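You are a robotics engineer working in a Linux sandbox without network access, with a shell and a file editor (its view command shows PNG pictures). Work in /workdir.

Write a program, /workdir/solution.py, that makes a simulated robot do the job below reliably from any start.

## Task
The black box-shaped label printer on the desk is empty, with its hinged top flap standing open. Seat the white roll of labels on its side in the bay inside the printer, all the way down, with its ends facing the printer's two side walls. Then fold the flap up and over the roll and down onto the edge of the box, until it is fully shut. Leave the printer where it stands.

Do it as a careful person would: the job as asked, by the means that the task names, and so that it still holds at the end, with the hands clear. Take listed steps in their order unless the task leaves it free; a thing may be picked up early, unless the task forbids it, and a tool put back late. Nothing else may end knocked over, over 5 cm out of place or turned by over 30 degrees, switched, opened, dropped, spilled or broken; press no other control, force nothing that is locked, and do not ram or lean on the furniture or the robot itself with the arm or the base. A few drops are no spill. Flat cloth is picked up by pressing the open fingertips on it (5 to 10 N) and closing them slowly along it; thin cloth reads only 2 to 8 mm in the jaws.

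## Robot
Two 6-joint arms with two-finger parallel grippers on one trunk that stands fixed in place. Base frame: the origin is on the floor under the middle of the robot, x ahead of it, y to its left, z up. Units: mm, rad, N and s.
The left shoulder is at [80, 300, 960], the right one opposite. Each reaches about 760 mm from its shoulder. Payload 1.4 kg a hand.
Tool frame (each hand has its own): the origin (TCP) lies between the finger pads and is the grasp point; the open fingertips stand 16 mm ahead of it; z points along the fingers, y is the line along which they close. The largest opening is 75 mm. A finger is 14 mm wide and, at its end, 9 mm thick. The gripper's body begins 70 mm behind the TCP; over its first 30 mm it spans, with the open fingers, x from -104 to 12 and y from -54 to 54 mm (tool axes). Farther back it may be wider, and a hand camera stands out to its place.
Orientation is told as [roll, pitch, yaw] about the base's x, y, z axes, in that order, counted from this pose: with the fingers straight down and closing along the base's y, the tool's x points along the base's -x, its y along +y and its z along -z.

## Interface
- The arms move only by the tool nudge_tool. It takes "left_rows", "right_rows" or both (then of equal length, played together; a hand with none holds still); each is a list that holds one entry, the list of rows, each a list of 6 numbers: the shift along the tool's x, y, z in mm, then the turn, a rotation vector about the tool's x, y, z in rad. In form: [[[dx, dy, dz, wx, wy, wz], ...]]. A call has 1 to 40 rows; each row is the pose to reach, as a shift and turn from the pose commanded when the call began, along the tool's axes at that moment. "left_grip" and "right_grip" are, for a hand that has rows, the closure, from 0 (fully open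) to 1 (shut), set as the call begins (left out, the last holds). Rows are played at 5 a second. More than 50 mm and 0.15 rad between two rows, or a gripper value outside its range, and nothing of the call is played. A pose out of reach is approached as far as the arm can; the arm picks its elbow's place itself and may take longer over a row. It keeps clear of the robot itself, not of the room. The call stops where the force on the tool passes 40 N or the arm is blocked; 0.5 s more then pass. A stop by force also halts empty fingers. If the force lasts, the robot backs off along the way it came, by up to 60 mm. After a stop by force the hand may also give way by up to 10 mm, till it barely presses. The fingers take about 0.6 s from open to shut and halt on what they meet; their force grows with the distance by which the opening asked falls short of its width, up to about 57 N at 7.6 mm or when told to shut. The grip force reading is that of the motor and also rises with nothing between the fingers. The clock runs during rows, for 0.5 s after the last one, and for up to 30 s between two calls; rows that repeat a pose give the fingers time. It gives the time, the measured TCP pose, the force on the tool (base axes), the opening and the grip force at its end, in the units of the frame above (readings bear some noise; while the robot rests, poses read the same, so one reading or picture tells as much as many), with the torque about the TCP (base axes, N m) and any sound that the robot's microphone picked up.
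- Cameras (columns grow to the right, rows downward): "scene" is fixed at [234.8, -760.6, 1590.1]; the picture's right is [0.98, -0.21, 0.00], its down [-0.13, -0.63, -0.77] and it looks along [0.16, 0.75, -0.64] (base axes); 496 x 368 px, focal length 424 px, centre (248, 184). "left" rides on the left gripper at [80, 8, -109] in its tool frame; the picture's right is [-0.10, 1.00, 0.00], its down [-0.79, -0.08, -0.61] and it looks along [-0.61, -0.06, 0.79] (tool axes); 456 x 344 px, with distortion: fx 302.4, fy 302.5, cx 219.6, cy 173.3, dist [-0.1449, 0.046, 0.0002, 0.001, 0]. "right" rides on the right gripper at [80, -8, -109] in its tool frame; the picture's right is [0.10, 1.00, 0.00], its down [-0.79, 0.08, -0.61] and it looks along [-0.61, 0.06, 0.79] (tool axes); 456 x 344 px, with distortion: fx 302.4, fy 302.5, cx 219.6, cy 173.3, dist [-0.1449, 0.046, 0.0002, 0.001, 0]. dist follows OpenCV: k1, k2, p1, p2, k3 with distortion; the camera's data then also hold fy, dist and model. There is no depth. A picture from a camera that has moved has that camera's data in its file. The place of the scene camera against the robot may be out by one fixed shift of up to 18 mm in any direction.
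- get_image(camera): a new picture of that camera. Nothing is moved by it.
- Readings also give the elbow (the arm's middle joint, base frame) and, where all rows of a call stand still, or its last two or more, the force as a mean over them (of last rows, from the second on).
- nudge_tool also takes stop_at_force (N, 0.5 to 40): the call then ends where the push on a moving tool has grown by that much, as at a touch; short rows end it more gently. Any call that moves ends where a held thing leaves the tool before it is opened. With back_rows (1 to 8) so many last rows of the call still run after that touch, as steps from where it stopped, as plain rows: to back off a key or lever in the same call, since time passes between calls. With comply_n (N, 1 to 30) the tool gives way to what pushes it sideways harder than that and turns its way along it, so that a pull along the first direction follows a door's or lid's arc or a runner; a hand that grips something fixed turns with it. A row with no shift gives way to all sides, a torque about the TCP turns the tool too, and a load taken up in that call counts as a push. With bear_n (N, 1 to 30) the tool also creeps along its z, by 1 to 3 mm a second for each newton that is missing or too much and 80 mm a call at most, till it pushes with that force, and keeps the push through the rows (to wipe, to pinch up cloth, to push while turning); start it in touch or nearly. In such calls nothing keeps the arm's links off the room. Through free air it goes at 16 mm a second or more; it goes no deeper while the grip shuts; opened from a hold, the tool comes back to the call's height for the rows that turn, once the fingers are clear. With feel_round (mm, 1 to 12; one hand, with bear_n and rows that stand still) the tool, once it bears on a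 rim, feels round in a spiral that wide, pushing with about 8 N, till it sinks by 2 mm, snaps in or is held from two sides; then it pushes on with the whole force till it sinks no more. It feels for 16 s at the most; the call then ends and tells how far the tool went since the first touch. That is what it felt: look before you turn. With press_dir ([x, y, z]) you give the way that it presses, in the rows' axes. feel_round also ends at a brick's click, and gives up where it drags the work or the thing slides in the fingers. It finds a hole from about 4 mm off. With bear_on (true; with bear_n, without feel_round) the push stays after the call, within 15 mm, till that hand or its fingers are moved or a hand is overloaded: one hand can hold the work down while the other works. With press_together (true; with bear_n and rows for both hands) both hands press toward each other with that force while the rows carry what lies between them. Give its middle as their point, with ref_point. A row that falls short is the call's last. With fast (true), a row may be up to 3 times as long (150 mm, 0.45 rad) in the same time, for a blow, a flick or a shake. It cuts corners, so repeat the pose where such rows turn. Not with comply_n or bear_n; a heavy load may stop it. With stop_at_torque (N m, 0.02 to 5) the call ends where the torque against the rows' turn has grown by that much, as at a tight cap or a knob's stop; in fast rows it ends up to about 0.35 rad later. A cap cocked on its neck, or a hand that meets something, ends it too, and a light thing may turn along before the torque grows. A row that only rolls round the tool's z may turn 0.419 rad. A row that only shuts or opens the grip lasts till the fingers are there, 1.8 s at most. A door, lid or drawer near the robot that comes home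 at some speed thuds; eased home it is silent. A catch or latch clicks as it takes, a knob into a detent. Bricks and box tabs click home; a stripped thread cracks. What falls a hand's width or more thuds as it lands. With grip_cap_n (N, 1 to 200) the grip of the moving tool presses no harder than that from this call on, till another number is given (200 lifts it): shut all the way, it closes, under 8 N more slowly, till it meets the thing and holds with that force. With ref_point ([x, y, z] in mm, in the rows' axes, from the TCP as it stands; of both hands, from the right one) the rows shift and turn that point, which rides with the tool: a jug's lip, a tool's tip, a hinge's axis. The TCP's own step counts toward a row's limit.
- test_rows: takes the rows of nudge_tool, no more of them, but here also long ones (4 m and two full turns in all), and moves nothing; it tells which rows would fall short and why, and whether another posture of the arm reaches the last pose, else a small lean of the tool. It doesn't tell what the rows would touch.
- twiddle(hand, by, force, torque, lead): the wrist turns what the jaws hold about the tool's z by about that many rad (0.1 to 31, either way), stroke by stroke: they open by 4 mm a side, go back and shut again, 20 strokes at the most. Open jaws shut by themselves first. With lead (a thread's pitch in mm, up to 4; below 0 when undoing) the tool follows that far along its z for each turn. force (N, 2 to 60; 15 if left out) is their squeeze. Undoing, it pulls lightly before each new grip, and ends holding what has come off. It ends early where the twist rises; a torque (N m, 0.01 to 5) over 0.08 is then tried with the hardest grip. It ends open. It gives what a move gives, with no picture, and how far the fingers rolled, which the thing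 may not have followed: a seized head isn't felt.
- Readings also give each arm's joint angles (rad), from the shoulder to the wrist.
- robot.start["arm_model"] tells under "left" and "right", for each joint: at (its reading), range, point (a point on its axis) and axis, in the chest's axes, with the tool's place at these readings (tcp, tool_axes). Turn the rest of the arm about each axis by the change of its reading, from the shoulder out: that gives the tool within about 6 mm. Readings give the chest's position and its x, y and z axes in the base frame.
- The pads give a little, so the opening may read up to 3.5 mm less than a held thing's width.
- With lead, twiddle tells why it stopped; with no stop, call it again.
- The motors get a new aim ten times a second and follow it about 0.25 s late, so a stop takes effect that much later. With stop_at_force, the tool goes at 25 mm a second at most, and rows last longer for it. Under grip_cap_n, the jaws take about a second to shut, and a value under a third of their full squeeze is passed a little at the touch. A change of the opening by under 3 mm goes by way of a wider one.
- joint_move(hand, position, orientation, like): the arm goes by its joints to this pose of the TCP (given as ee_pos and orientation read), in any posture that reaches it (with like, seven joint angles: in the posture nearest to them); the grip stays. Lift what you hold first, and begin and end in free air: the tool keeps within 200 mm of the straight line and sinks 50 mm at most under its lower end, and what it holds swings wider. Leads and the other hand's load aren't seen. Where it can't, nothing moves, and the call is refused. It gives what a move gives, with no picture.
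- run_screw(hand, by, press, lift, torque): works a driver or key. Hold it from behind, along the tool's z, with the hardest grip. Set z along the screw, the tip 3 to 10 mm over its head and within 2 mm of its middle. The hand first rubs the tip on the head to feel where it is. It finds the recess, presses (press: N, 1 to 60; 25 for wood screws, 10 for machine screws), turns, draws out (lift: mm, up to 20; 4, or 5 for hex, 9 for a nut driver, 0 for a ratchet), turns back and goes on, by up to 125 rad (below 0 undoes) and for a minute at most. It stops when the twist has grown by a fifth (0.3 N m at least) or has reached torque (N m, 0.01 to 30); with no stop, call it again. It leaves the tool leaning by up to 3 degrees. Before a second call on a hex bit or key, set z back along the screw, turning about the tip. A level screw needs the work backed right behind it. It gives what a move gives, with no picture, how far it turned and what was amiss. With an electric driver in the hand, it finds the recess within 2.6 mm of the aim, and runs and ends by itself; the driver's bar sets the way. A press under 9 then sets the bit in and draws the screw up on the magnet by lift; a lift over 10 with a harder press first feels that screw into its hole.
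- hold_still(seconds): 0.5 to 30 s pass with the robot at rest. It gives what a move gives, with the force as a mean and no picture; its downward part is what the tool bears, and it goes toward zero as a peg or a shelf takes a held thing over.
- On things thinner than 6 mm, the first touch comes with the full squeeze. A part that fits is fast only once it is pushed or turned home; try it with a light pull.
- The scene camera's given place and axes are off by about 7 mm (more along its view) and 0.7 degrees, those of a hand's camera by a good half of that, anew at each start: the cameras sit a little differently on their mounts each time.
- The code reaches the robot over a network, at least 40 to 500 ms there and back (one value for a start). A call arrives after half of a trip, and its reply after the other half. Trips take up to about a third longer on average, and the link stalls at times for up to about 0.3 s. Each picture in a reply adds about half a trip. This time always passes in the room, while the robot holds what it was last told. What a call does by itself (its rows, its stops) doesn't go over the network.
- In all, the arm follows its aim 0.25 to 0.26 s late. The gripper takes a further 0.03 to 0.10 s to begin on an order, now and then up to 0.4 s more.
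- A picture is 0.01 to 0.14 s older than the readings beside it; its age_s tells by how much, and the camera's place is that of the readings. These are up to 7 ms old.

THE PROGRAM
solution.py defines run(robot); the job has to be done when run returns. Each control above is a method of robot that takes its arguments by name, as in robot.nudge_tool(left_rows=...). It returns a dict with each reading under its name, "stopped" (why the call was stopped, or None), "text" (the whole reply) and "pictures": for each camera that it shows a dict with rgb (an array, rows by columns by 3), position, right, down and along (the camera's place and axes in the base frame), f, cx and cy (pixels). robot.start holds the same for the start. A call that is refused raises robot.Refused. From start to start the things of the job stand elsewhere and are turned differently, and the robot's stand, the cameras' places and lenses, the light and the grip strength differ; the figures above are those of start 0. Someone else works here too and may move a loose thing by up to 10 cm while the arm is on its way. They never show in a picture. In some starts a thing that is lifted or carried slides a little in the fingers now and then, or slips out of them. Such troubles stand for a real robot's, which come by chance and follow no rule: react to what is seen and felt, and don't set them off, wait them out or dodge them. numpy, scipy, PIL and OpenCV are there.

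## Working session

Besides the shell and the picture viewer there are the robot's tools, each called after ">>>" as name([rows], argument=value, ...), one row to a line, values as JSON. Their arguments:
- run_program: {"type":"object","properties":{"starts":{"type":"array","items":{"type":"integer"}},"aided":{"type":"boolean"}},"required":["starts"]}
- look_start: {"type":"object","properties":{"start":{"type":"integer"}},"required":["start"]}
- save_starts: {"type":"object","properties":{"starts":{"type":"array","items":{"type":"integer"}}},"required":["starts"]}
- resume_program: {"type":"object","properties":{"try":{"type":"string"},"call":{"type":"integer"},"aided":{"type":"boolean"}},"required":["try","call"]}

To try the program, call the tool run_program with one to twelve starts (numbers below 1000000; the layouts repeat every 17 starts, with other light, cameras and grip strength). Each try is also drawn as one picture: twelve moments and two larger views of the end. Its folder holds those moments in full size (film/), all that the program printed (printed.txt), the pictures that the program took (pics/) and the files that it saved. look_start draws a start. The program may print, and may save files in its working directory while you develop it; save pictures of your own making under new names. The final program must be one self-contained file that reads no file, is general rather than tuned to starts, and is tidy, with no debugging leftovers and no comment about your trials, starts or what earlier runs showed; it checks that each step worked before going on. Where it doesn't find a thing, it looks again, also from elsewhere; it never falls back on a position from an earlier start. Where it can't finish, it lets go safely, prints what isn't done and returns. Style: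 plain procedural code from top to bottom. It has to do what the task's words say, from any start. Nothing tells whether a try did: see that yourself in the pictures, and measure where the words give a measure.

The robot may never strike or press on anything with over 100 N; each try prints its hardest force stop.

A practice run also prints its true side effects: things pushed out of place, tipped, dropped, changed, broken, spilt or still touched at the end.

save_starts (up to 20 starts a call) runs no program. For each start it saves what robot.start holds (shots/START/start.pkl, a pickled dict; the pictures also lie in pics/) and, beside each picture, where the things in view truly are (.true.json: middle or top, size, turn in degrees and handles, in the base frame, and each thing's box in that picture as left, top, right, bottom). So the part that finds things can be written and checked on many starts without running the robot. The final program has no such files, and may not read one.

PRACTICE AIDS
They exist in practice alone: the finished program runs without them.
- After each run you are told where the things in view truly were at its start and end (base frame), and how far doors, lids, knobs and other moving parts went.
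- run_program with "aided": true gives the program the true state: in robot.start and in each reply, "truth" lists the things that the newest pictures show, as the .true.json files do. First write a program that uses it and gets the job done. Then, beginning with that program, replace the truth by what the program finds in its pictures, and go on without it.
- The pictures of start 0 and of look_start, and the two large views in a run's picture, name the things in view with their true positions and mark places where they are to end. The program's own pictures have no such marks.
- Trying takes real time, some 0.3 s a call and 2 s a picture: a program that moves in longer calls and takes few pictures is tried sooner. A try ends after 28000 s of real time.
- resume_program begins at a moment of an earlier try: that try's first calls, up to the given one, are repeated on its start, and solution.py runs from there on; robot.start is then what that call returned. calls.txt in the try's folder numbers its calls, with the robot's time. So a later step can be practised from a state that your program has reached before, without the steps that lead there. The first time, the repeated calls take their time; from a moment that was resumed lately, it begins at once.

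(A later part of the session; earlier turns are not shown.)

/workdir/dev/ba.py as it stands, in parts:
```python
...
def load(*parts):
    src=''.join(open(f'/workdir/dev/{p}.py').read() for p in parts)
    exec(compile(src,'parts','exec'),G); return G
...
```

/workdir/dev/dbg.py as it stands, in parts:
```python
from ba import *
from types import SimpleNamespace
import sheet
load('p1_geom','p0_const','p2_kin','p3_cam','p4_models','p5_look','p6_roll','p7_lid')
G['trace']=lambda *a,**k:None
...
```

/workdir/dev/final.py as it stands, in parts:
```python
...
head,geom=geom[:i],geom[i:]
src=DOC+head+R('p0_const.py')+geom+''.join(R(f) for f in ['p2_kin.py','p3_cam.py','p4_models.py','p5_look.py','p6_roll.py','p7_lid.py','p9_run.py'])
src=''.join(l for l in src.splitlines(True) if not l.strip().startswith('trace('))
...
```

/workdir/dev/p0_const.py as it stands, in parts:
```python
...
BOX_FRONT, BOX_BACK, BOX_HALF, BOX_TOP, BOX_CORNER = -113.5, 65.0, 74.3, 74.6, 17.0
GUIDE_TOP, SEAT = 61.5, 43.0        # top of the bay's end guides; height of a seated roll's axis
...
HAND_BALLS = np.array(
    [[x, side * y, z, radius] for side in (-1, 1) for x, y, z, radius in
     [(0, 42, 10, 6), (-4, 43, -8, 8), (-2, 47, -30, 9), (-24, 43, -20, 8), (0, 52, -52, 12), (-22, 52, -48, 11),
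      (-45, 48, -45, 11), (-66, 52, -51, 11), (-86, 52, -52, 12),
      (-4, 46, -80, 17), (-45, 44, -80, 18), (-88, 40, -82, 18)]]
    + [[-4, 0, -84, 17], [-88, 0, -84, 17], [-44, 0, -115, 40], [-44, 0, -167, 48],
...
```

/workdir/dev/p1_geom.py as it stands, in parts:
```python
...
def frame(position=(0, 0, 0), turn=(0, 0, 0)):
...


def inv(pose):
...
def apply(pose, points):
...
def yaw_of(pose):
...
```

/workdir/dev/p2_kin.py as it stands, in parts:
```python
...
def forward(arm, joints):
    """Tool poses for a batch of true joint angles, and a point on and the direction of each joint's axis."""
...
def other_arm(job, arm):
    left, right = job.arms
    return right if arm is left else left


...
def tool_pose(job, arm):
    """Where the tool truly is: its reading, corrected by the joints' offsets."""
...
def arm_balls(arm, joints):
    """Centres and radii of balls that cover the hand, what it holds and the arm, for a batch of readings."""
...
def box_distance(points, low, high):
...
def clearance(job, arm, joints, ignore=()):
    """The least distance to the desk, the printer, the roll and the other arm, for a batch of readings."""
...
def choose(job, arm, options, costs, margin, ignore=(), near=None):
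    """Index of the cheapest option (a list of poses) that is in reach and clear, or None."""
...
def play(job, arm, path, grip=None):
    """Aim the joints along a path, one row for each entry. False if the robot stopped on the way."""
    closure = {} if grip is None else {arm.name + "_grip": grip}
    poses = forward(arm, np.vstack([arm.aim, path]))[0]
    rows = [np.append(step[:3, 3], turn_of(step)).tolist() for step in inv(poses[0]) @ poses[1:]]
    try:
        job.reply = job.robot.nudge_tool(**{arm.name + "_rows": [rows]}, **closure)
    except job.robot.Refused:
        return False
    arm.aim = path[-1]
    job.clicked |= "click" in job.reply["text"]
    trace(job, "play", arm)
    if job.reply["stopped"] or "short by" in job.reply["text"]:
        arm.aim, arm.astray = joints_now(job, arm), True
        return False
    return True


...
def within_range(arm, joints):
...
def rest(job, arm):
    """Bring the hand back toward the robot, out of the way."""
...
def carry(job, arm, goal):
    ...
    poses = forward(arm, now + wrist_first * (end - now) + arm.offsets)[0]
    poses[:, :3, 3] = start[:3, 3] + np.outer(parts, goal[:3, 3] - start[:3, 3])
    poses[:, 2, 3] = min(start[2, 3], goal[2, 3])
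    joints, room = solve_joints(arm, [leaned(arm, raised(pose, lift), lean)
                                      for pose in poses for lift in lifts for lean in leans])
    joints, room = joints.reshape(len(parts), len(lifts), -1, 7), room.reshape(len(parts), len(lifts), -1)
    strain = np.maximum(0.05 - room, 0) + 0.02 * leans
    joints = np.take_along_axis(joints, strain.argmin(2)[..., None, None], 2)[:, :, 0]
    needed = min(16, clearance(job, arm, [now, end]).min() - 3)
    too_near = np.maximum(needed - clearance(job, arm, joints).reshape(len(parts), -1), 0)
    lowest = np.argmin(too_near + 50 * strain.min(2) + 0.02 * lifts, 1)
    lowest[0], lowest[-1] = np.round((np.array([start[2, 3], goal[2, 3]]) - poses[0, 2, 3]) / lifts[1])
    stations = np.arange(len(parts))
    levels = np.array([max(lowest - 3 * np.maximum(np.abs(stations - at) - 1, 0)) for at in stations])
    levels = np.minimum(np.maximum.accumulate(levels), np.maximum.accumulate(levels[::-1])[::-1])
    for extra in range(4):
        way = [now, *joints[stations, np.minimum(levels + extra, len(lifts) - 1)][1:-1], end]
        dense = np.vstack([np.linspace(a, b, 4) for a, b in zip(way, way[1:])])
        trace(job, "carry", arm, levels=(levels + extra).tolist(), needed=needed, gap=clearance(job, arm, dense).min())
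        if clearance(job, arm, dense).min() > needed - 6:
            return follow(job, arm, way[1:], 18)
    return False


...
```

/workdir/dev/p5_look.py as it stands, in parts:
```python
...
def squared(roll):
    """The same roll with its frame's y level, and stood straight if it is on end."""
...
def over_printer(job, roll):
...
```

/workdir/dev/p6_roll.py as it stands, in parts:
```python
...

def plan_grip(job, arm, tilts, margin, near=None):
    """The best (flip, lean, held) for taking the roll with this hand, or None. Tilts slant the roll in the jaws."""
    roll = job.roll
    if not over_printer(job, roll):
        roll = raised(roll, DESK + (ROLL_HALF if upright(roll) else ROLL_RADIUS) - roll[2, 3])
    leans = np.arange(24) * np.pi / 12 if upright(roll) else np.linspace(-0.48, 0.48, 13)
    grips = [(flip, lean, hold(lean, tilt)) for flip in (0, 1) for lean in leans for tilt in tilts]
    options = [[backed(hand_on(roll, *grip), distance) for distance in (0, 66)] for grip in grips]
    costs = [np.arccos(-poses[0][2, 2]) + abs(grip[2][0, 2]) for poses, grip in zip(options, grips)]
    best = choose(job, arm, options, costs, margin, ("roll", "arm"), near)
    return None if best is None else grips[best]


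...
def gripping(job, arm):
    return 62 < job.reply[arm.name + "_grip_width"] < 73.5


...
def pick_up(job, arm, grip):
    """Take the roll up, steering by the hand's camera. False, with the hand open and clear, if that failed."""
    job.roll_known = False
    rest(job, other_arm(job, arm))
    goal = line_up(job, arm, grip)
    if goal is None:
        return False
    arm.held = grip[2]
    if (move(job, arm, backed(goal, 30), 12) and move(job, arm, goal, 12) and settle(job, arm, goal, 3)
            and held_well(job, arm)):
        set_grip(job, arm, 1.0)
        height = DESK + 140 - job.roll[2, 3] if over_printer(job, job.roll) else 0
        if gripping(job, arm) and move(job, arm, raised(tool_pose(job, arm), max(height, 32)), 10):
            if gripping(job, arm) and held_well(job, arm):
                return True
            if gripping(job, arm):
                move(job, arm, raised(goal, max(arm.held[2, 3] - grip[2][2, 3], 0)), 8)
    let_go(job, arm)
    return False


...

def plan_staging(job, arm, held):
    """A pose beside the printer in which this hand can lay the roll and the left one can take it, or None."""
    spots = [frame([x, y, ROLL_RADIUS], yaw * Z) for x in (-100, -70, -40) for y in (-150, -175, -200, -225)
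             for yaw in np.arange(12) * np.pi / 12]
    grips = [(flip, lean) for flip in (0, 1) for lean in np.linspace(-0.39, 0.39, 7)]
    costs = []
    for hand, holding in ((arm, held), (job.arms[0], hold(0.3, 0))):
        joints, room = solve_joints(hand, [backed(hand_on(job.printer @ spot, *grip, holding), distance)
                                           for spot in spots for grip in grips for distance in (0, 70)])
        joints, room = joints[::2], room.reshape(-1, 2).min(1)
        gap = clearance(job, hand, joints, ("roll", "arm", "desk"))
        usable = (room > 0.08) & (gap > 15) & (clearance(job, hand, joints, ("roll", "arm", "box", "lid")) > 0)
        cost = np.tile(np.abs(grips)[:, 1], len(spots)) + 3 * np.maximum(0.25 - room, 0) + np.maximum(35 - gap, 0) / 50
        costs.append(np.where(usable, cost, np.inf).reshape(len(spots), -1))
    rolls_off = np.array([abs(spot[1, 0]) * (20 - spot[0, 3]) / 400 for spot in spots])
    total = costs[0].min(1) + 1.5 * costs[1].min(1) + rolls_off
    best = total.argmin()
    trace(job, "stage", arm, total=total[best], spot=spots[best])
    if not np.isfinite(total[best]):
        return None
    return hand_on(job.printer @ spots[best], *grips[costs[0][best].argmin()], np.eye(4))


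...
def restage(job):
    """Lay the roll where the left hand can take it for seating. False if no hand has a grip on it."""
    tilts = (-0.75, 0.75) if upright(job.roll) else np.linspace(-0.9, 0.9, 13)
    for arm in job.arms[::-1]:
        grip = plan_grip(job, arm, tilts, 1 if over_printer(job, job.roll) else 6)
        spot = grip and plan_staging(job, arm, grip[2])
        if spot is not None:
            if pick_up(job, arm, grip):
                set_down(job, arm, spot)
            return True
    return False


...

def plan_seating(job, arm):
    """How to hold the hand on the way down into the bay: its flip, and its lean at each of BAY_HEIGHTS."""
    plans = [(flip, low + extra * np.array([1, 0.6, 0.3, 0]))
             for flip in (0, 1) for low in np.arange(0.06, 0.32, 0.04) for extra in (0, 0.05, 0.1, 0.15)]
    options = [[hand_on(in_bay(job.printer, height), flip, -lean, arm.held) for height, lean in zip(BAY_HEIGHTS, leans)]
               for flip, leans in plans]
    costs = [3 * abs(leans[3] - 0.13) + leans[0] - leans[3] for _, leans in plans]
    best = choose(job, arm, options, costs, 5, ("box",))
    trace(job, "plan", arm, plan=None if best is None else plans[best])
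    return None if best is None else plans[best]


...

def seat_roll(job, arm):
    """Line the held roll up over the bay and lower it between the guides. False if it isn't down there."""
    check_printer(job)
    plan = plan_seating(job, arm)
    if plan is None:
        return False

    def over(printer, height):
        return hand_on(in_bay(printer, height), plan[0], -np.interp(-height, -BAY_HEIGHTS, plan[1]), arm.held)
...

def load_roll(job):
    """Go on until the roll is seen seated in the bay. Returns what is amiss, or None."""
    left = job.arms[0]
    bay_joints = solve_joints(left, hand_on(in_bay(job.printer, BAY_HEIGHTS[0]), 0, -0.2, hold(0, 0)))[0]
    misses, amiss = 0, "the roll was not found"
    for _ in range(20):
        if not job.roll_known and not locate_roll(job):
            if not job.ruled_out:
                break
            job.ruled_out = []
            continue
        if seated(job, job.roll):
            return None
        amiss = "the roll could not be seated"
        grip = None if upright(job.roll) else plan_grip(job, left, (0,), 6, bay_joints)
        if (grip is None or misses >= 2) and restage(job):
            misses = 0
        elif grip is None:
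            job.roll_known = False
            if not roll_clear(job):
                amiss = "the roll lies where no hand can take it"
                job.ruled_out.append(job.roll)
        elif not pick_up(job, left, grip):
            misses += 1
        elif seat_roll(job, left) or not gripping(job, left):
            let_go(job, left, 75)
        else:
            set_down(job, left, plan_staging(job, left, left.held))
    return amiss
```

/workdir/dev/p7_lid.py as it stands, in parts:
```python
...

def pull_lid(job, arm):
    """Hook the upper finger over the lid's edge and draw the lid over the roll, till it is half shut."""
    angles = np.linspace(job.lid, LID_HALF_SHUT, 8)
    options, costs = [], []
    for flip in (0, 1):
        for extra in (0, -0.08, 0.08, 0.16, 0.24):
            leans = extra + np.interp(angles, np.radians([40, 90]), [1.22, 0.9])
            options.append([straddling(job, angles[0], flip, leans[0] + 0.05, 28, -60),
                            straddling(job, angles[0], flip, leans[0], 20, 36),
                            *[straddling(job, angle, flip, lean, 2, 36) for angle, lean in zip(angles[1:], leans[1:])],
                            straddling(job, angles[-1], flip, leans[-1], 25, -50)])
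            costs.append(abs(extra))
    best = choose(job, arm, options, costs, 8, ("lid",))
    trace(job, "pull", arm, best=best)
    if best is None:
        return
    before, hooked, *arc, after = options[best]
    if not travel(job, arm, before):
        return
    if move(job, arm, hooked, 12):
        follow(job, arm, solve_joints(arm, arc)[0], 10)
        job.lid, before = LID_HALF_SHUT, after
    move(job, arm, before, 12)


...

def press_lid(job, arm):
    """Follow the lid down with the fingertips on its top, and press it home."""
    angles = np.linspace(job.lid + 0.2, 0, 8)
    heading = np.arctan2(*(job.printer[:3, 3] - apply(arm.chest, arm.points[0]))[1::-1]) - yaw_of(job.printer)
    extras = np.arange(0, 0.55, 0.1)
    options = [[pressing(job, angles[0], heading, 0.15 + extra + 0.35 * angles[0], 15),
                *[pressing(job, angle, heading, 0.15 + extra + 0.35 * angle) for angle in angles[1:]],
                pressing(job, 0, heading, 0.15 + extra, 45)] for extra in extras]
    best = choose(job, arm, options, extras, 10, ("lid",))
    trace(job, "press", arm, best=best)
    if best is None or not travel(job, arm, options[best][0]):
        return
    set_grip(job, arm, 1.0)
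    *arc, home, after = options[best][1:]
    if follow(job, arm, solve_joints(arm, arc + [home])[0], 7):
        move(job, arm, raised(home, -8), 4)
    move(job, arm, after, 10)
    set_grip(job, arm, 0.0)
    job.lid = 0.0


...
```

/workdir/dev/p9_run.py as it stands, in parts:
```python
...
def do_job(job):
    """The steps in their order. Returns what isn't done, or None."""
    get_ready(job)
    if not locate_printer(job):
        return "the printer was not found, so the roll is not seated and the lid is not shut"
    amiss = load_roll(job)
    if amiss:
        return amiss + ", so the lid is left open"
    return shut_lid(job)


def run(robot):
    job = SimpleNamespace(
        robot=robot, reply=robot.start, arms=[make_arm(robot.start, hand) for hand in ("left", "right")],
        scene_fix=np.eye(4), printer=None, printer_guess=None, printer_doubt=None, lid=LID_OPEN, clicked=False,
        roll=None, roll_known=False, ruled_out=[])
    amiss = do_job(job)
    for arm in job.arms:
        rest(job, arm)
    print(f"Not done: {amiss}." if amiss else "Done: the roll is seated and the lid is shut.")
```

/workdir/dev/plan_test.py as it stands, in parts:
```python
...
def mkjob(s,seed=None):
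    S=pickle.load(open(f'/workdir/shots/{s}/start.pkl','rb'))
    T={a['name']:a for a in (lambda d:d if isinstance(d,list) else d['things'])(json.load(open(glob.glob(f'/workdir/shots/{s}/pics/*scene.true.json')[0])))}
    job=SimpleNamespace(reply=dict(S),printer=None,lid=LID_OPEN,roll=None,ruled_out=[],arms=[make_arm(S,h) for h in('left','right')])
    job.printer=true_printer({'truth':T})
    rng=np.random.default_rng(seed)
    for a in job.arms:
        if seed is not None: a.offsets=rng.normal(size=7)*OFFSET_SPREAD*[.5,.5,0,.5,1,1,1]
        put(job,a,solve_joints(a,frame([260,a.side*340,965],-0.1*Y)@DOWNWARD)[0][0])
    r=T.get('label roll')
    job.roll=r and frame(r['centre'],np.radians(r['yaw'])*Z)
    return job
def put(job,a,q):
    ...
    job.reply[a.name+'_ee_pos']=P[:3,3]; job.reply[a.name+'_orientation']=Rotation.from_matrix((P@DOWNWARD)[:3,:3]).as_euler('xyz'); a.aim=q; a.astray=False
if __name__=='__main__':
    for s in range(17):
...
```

```bash
cd /workdir/dev; python3 - <<'E'
def sub(f,a,b):
    s=open(f).read(); assert s.count(a)==1,(f,a,s.count(a)); open(f,'w').write(s.replace(a,b))
sub('p6_roll.py','''def plan_grip(job, arm, tilts, margin, near=None):''','''def varied(job, costs):
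    """The costs, jumbled a little after many attempts so that a choice that keeps failing gives way to another."""
    if job.attempts < 6:
        return costs
    return costs + np.random.default_rng(job.attempts).uniform(0, 0.5, len(costs))


def plan_grip(job, arm, tilts, margin, near=None):''')
sub('p6_roll.py','best = choose(job, arm, options, costs, margin, ("roll", "arm"), near)','best = choose(job, arm, options, varied(job, costs), margin, ("roll", "arm"), near)')
sub('p6_roll.py','total = costs[0].min(1) + 1.5 * costs[1].min(1) + rolls_off','total = varied(job, costs[0].min(1) + 1.5 * costs[1].min(1) + rolls_off)')
sub('p6_roll.py','''    for _ in range(20):
        if not job.roll_known''','''    while job.attempts < 20:
        job.attempts += 1
        if not job.roll_known''')
sub('p9_run.py','roll=None, roll_known=False, ruled_out=[])','roll=None, roll_known=False, ruled_out=[], attempts=0)')
sub('plan_test.py','ruled_out=[],','ruled_out=[],attempts=0,roll_known=False,clicked=False,')
E
cat > chain_test.py <<'E'
"""whole job offline: perfect perception, ideal joints; counts planner refusals and measures clearances"""
from plan_test import *
import sys,collections
load('p9_run')
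O={k:G[k] for k in ['travel','carry','rest','move','look_at','plan_seating','plan_staging','let_go','choose','line_up','pull_lid','press_lid']}
W=SimpleNamespace()
def note(*a): W.notes.append(' '.join(str(x) for x in a))
def caller(n=2): return sys._getframe(n).f_code.co_name
def glide_(job,arm,path):
    path=np.array([within_range(arm,q) for q in path])
    fn=[sys._getframe(i).f_code.co_name for i in range(2,7)]
    if 'pull_lid' in fn or 'press_lid' in fn: ign=('lid','roll')
    elif 'seat_roll' in fn and 'carry' not in fn or 'let_go' in fn: ign=('box','roll','desk')
    elif 'travel' in fn or 'carry' in fn: ign=()
    else: ign=('roll','desk')
    g=clearance(job,arm,path,ign).min()
    if g<1: note('near',[f for f in fn if f in G and f!='follow'][:2],round(g))
    put(job,arm,path[-1]+W.rng.normal(size=7)*0.002*(arm.high>arm.low)); W.calls+=1
    if arm.held is not None and W.slips and job.reply[arm.name+'_grip_width']<72 and 'carry' in fn and W.rng.random()<0.3:
        P=forward(arm,path[W.rng.integers(len(path))]+arm.offsets)[0][0]@arm.held
        l=apply(inv(job.printer),P[:3,3])
        if l[1]<-125:
            W.slips-=1; W.roll=frame([*(P[:2,3]+W.rng.normal(size=2)*8),785],(yaw_of(P)+W.rng.normal()*.1)*Z); job.reply[arm.name+'_grip_width']=0; return False
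    return True
def set_grip_(job,arm,c):
    job.reply[arm.name+'_grip_width']=75 if c==0 else 69 if arm.held is not None else 0
def wrap_(name):
    def f(job,arm,*a,**k):
        r=O[name](job,arm,*a,**k)
        if r is None or r is False or r is np.False_:
            if name=='carry' and job.reply[arm.name+'_grip_width']==0: return r
            if name=='line_up' and W.just: W.just=False; return r
            note(name,arm.name[0],'in',caller(),'fails')
        return r
    return f
def let_go_(job,arm,*a):
    if job.reply[arm.name+'_grip_width']==69:
        P=tool_pose(job,arm)@arm.held
        W.roll=job.printer@frame(SEAT*Z,np.pi/2*Z) if over_printer(job,P) else frame([*(P[:2,3]+W.rng.normal(size=2)*3),785],yaw_of(P)*Z)
    O['let_go'](job,arm,*a)
def see_roll_(job,arm,doubt):
    if W.moves and W.rng.random()<0.4:
        W.moves-=1
        for _ in range(50):
            a=W.rng.uniform(0,6.28); r=W.rng.uniform(40,100)
            roll=frame(W.roll[:3,3]+[r*np.cos(a),r*np.sin(a),0],(yaw_of(W.roll)+W.rng.uniform(-1.1,1.1))*Z)
            l=apply(inv(job.printer),roll[:3,3])
            if l[1]<-140 and l[0]>-160: W.roll=roll; W.just=True; return None
    r=frame(W.rng.normal(size=3)*[1,1,1.5])@W.roll
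    return squared(r@frame(turn=np.pi*Z*(r[:3,0]@job.roll[:3,0]<0)))
def see_held_(arm,view):
    if W.job.reply[arm.name+'_grip_width']==75: arm.held=arm.held@frame([W.rng.normal()*2.5,0,W.rng.normal()*1.5])
    return True
def inside_(job,view): return W.roll if over_printer(job,W.roll) else None
def find_roll_(view,ruled=()): return SimpleNamespace(world=frame([*W.rng.normal(size=2)*4,0])@W.roll)
def find_lid_(view,printer): return SimpleNamespace(merit=1,score=100,degrees=0 if W.job.lid==0 else np.degrees(W.job.lid)+(W.rng.uniform(-15,8) if W.job.lid<1 else 0))
G.update(glide=glide_,set_grip=set_grip_,let_go=let_go_,see_roll=see_roll_,see_held=see_held_,look=lambda *a:1,look_scene=lambda *a:1,
  see_roll_in_printer=inside_,find_roll=find_roll_,find_lid=find_lid_,check_printer=lambda j:None,see_bay=lambda j,a,p:p,take_aim=lambda j,a:None)
for n in ['travel','carry','rest','look_at','plan_seating','plan_staging','line_up']: G[n]=wrap_(n)
def tr(job,tag,arm=None,**k):
    if tag in('pull','press') and k['best'] is None: note(tag,'none')
G['trace']=tr
def case(s,seed):
    job=mkjob(s,seed); W.rng=rng=np.random.default_rng(seed+1000*s); W.notes=[]; W.calls=0; W.job=job; W.just=False
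    W.moves=seed%2; W.slips=2*(seed%3==0)
    job.printer=frame(job.printer[:3,3]+[*rng.normal(size=2)*9,0],rng.normal()*0.012*Z)
    if job.roll is None: return None
    W.roll=job.roll; job.roll=None
    for a in job.arms:
        for d,side in((320,0),(340,-40)): G['look_at'](job,a,apply(job.printer,[side-20,side,55]),d); a.sightings=[1]
        G['rest'](job,a)
    r=G['load_roll'](job) or G['shut_lid'](job)
    for a in job.arms: G['rest'](job,a)
    return (s,seed),r,job.attempts,W.calls,W.notes
def safe(c):
    try: return case(*c)
    except Exception as e:
        import traceback; return c,'CRASH '+traceback.format_exc()[-600:],0,0,[]
if __name__=='__main__':
    from multiprocessing import Pool
    cs=[(s,k) for k in range(int(sys.argv[1]),int(sys.argv[2])) for s in range(17)]
    cnt=collections.Counter(); att=collections.Counter()
    with Pool(2) as p:
        for r in p.imap_unordered(safe,cs):
            if r is None: continue
            att[r[2]]+=1
            if r[1] or r[4]: print(r[0],r[1],r[2],r[3],dict(collections.Counter(r[4])),flush=True)
    print('attempts',sorted(att.items()))
E
time OMP_NUM_THREADS=1 OPENBLAS_NUM_THREADS=1 MALLOC_TRIM_THRESHOLD_=1000000000 MALLOC_MMAP_THRESHOLD_=1000000000 timeout 560 python3 chain_test.py 0 3 2>&1 | cut -c1-300
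```

```text
(1, 0) None 5 68 {"near ['move', 'pick_up'] -6": 2, "near ['move', 'pick_up'] -7": 1, "near ['carry', 'seat_roll'] -10": 1}
(12, 0) None 3 51 {"near ['move', 'pick_up'] 1": 1}
attempts [(2, 14), (3, 24), (4, 9), (5, 4)]
real	3m28.057s
user	6m41.766s
sys	0m2.047s
```

```bash
cd /workdir/dev; cat > /tmp/one.py <<'E'
import sys; sys.path.insert(0,'/workdir/dev')
import chain_test as C
from chain_test import *
np.set_printoptions(linewidth=200,suppress=True,precision=1)
g=G['glide']
def glide2(job,arm,path):
    n=len(W.notes); r=g(job,arm,path)
    if len(W.notes)>n:
        path=np.array(path)
        keys=['desk','arm','box','lid','roll']
        print(W.notes[-1],arm.name,{k:round(float(clearance(job,arm,path,[x for x in keys if x!=k]).min()),1) for k in keys if k!='roll'},'roll',apply(inv(job.printer),W.roll[:3,3]),np.degrees(yaw_of(W.roll)).round(),'held',arm.held is not None)
        c,rad=arm_balls(arm,path); d=box_distance(apply(inv(job.printer),c),[BOX_FRONT-5,-BOX_HALF,-50],[BOX_BACK,BOX_HALF,BOX_TOP+3])-rad
        i=np.unravel_index(d.argmin(),d.shape); print('   ball',i,len(HAND_BALLS),apply(inv(job.printer),c[i]))
    return r
G['glide']=glide2
print(case(int(sys.argv[1]),int(sys.argv[2])))
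E
OMP_NUM_THREADS=1 python3 /tmp/one.py 1 0 | cut -c1-250; OMP_NUM_THREADS=1 OPENBLAS_NUM_THREADS=1 MALLOC_TRIM_THRESHOLD_=1000000000 MALLOC_MMAP_THRESHOLD_=1000000000 nohup python3 chain_test.py 3 21 > /tmp/chain1.txt 2>&1 &
```

```text
near ['move', 'pick_up'] -6 left {'desk': 33.8, 'arm': 187.6, 'box': -6.3, 'lid': 88.7} roll [ -71.5 -127.    35. ] -117.0 held True
   ball (np.int64(1), np.int64(58)) 30 [-76.1 -78.   73.7]
near ['move', 'pick_up'] -6 left {'desk': 3.9, 'arm': 192.3, 'box': -5.5, 'lid': 87.0} roll [ -71.5 -127.    35. ] -117.0 held True
   ball (np.int64(0), np.int64(58)) 30 [-74.4 -78.8  53.7]
near ['move', 'pick_up'] -7 left {'desk': 10.4, 'arm': 189.1, 'box': -7.4, 'lid': 84.1} roll [ -71.5 -127.    35. ] -117.0 held True
   ball (np.int64(3), np.int64(58)) 30 [-70.6 -76.9  63.9]
near ['carry', 'seat_roll'] -10 left {'desk': 49.0, 'arm': 191.0, 'box': -9.9, 'lid': 22.6} roll [ -71.5 -127.    35. ] -117.0 held True
   ball (np.int64(1), np.int64(57)) 30 [-60.4 -74.4  77.5]
((1, 0), None, 5, 68, ["near ['move', 'pick_up'] -6", "near ['move', 'pick_up'] -6", "near ['move', 'pick_up'] -7", "near ['carry', 'seat_roll'] -10"])
```

View /workdir/runs/027_start1014/film.png

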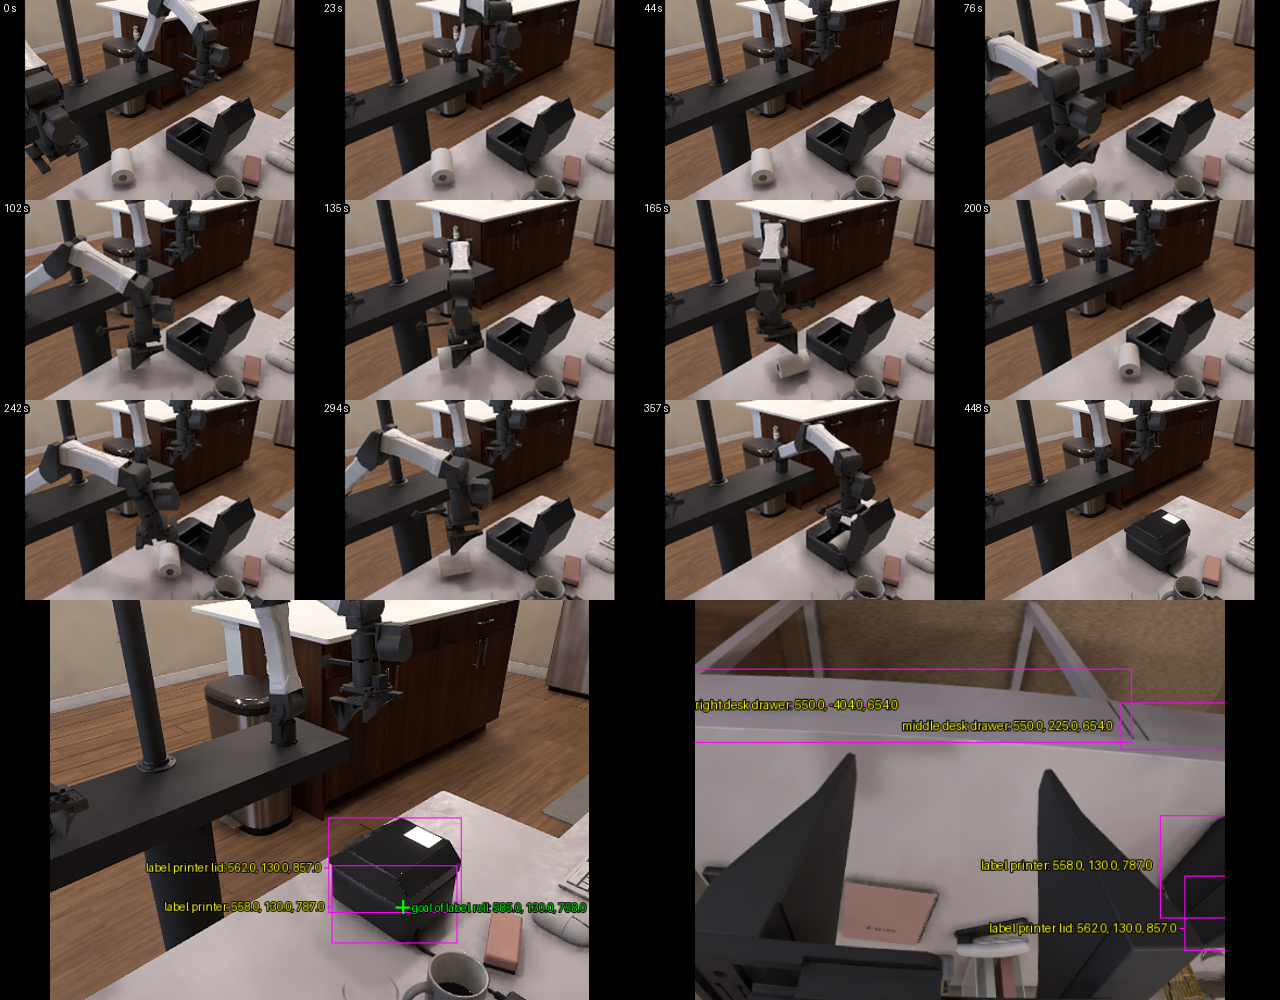

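```bash
sleep 570; cut -c1-260 /tmp/chain1.txt
```

```text
(3, 3) None 5 63 {"near ['move', 'pick_up'] -9": 1, "near ['move', 'pick_up'] -6": 1, "near ['move', 'pick_up'] -5": 1, "near ['carry', 'seat_roll'] -7": 1}
(8, 9) None 7 83 {"near ['move', 'pick_up'] 1": 1, "near ['move', 'pick_up'] -1": 1, "near ['carry', 'seat_roll'] -4": 1}
(12, 9) None 5 62 {"near ['move', 'pick_up'] -4": 1, "near ['move', 'pick_up'] -3": 1, "near ['move', 'pick_up'] -2": 1, "near ['carry', 'seat_roll'] -3": 1}
```

```bash
sleep 570; cut -c1-260 /tmp/chain1.txt | tail -n +1; pgrep -f chain_test | wc -l
```

```text
(3, 3) None 5 63 {"near ['move', 'pick_up'] -9": 1, "near ['move', 'pick_up'] -6": 1, "near ['move', 'pick_up'] -5": 1, "near ['carry', 'seat_roll'] -7": 1}
(8, 9) None 7 83 {"near ['move', 'pick_up'] 1": 1, "near ['move', 'pick_up'] -1": 1, "near ['carry', 'seat_roll'] -4": 1}
(12, 9) None 5 62 {"near ['move', 'pick_up'] -4": 1, "near ['move', 'pick_up'] -3": 1, "near ['move', 'pick_up'] -2": 1, "near ['carry', 'seat_roll'] -3": 1}
(14, 15) None 5 65 {"near ['move', 'pick_up'] -5": 1, "near ['move', 'pick_up'] -2": 1, "near ['carry', 'seat_roll'] 0": 1}
3
```

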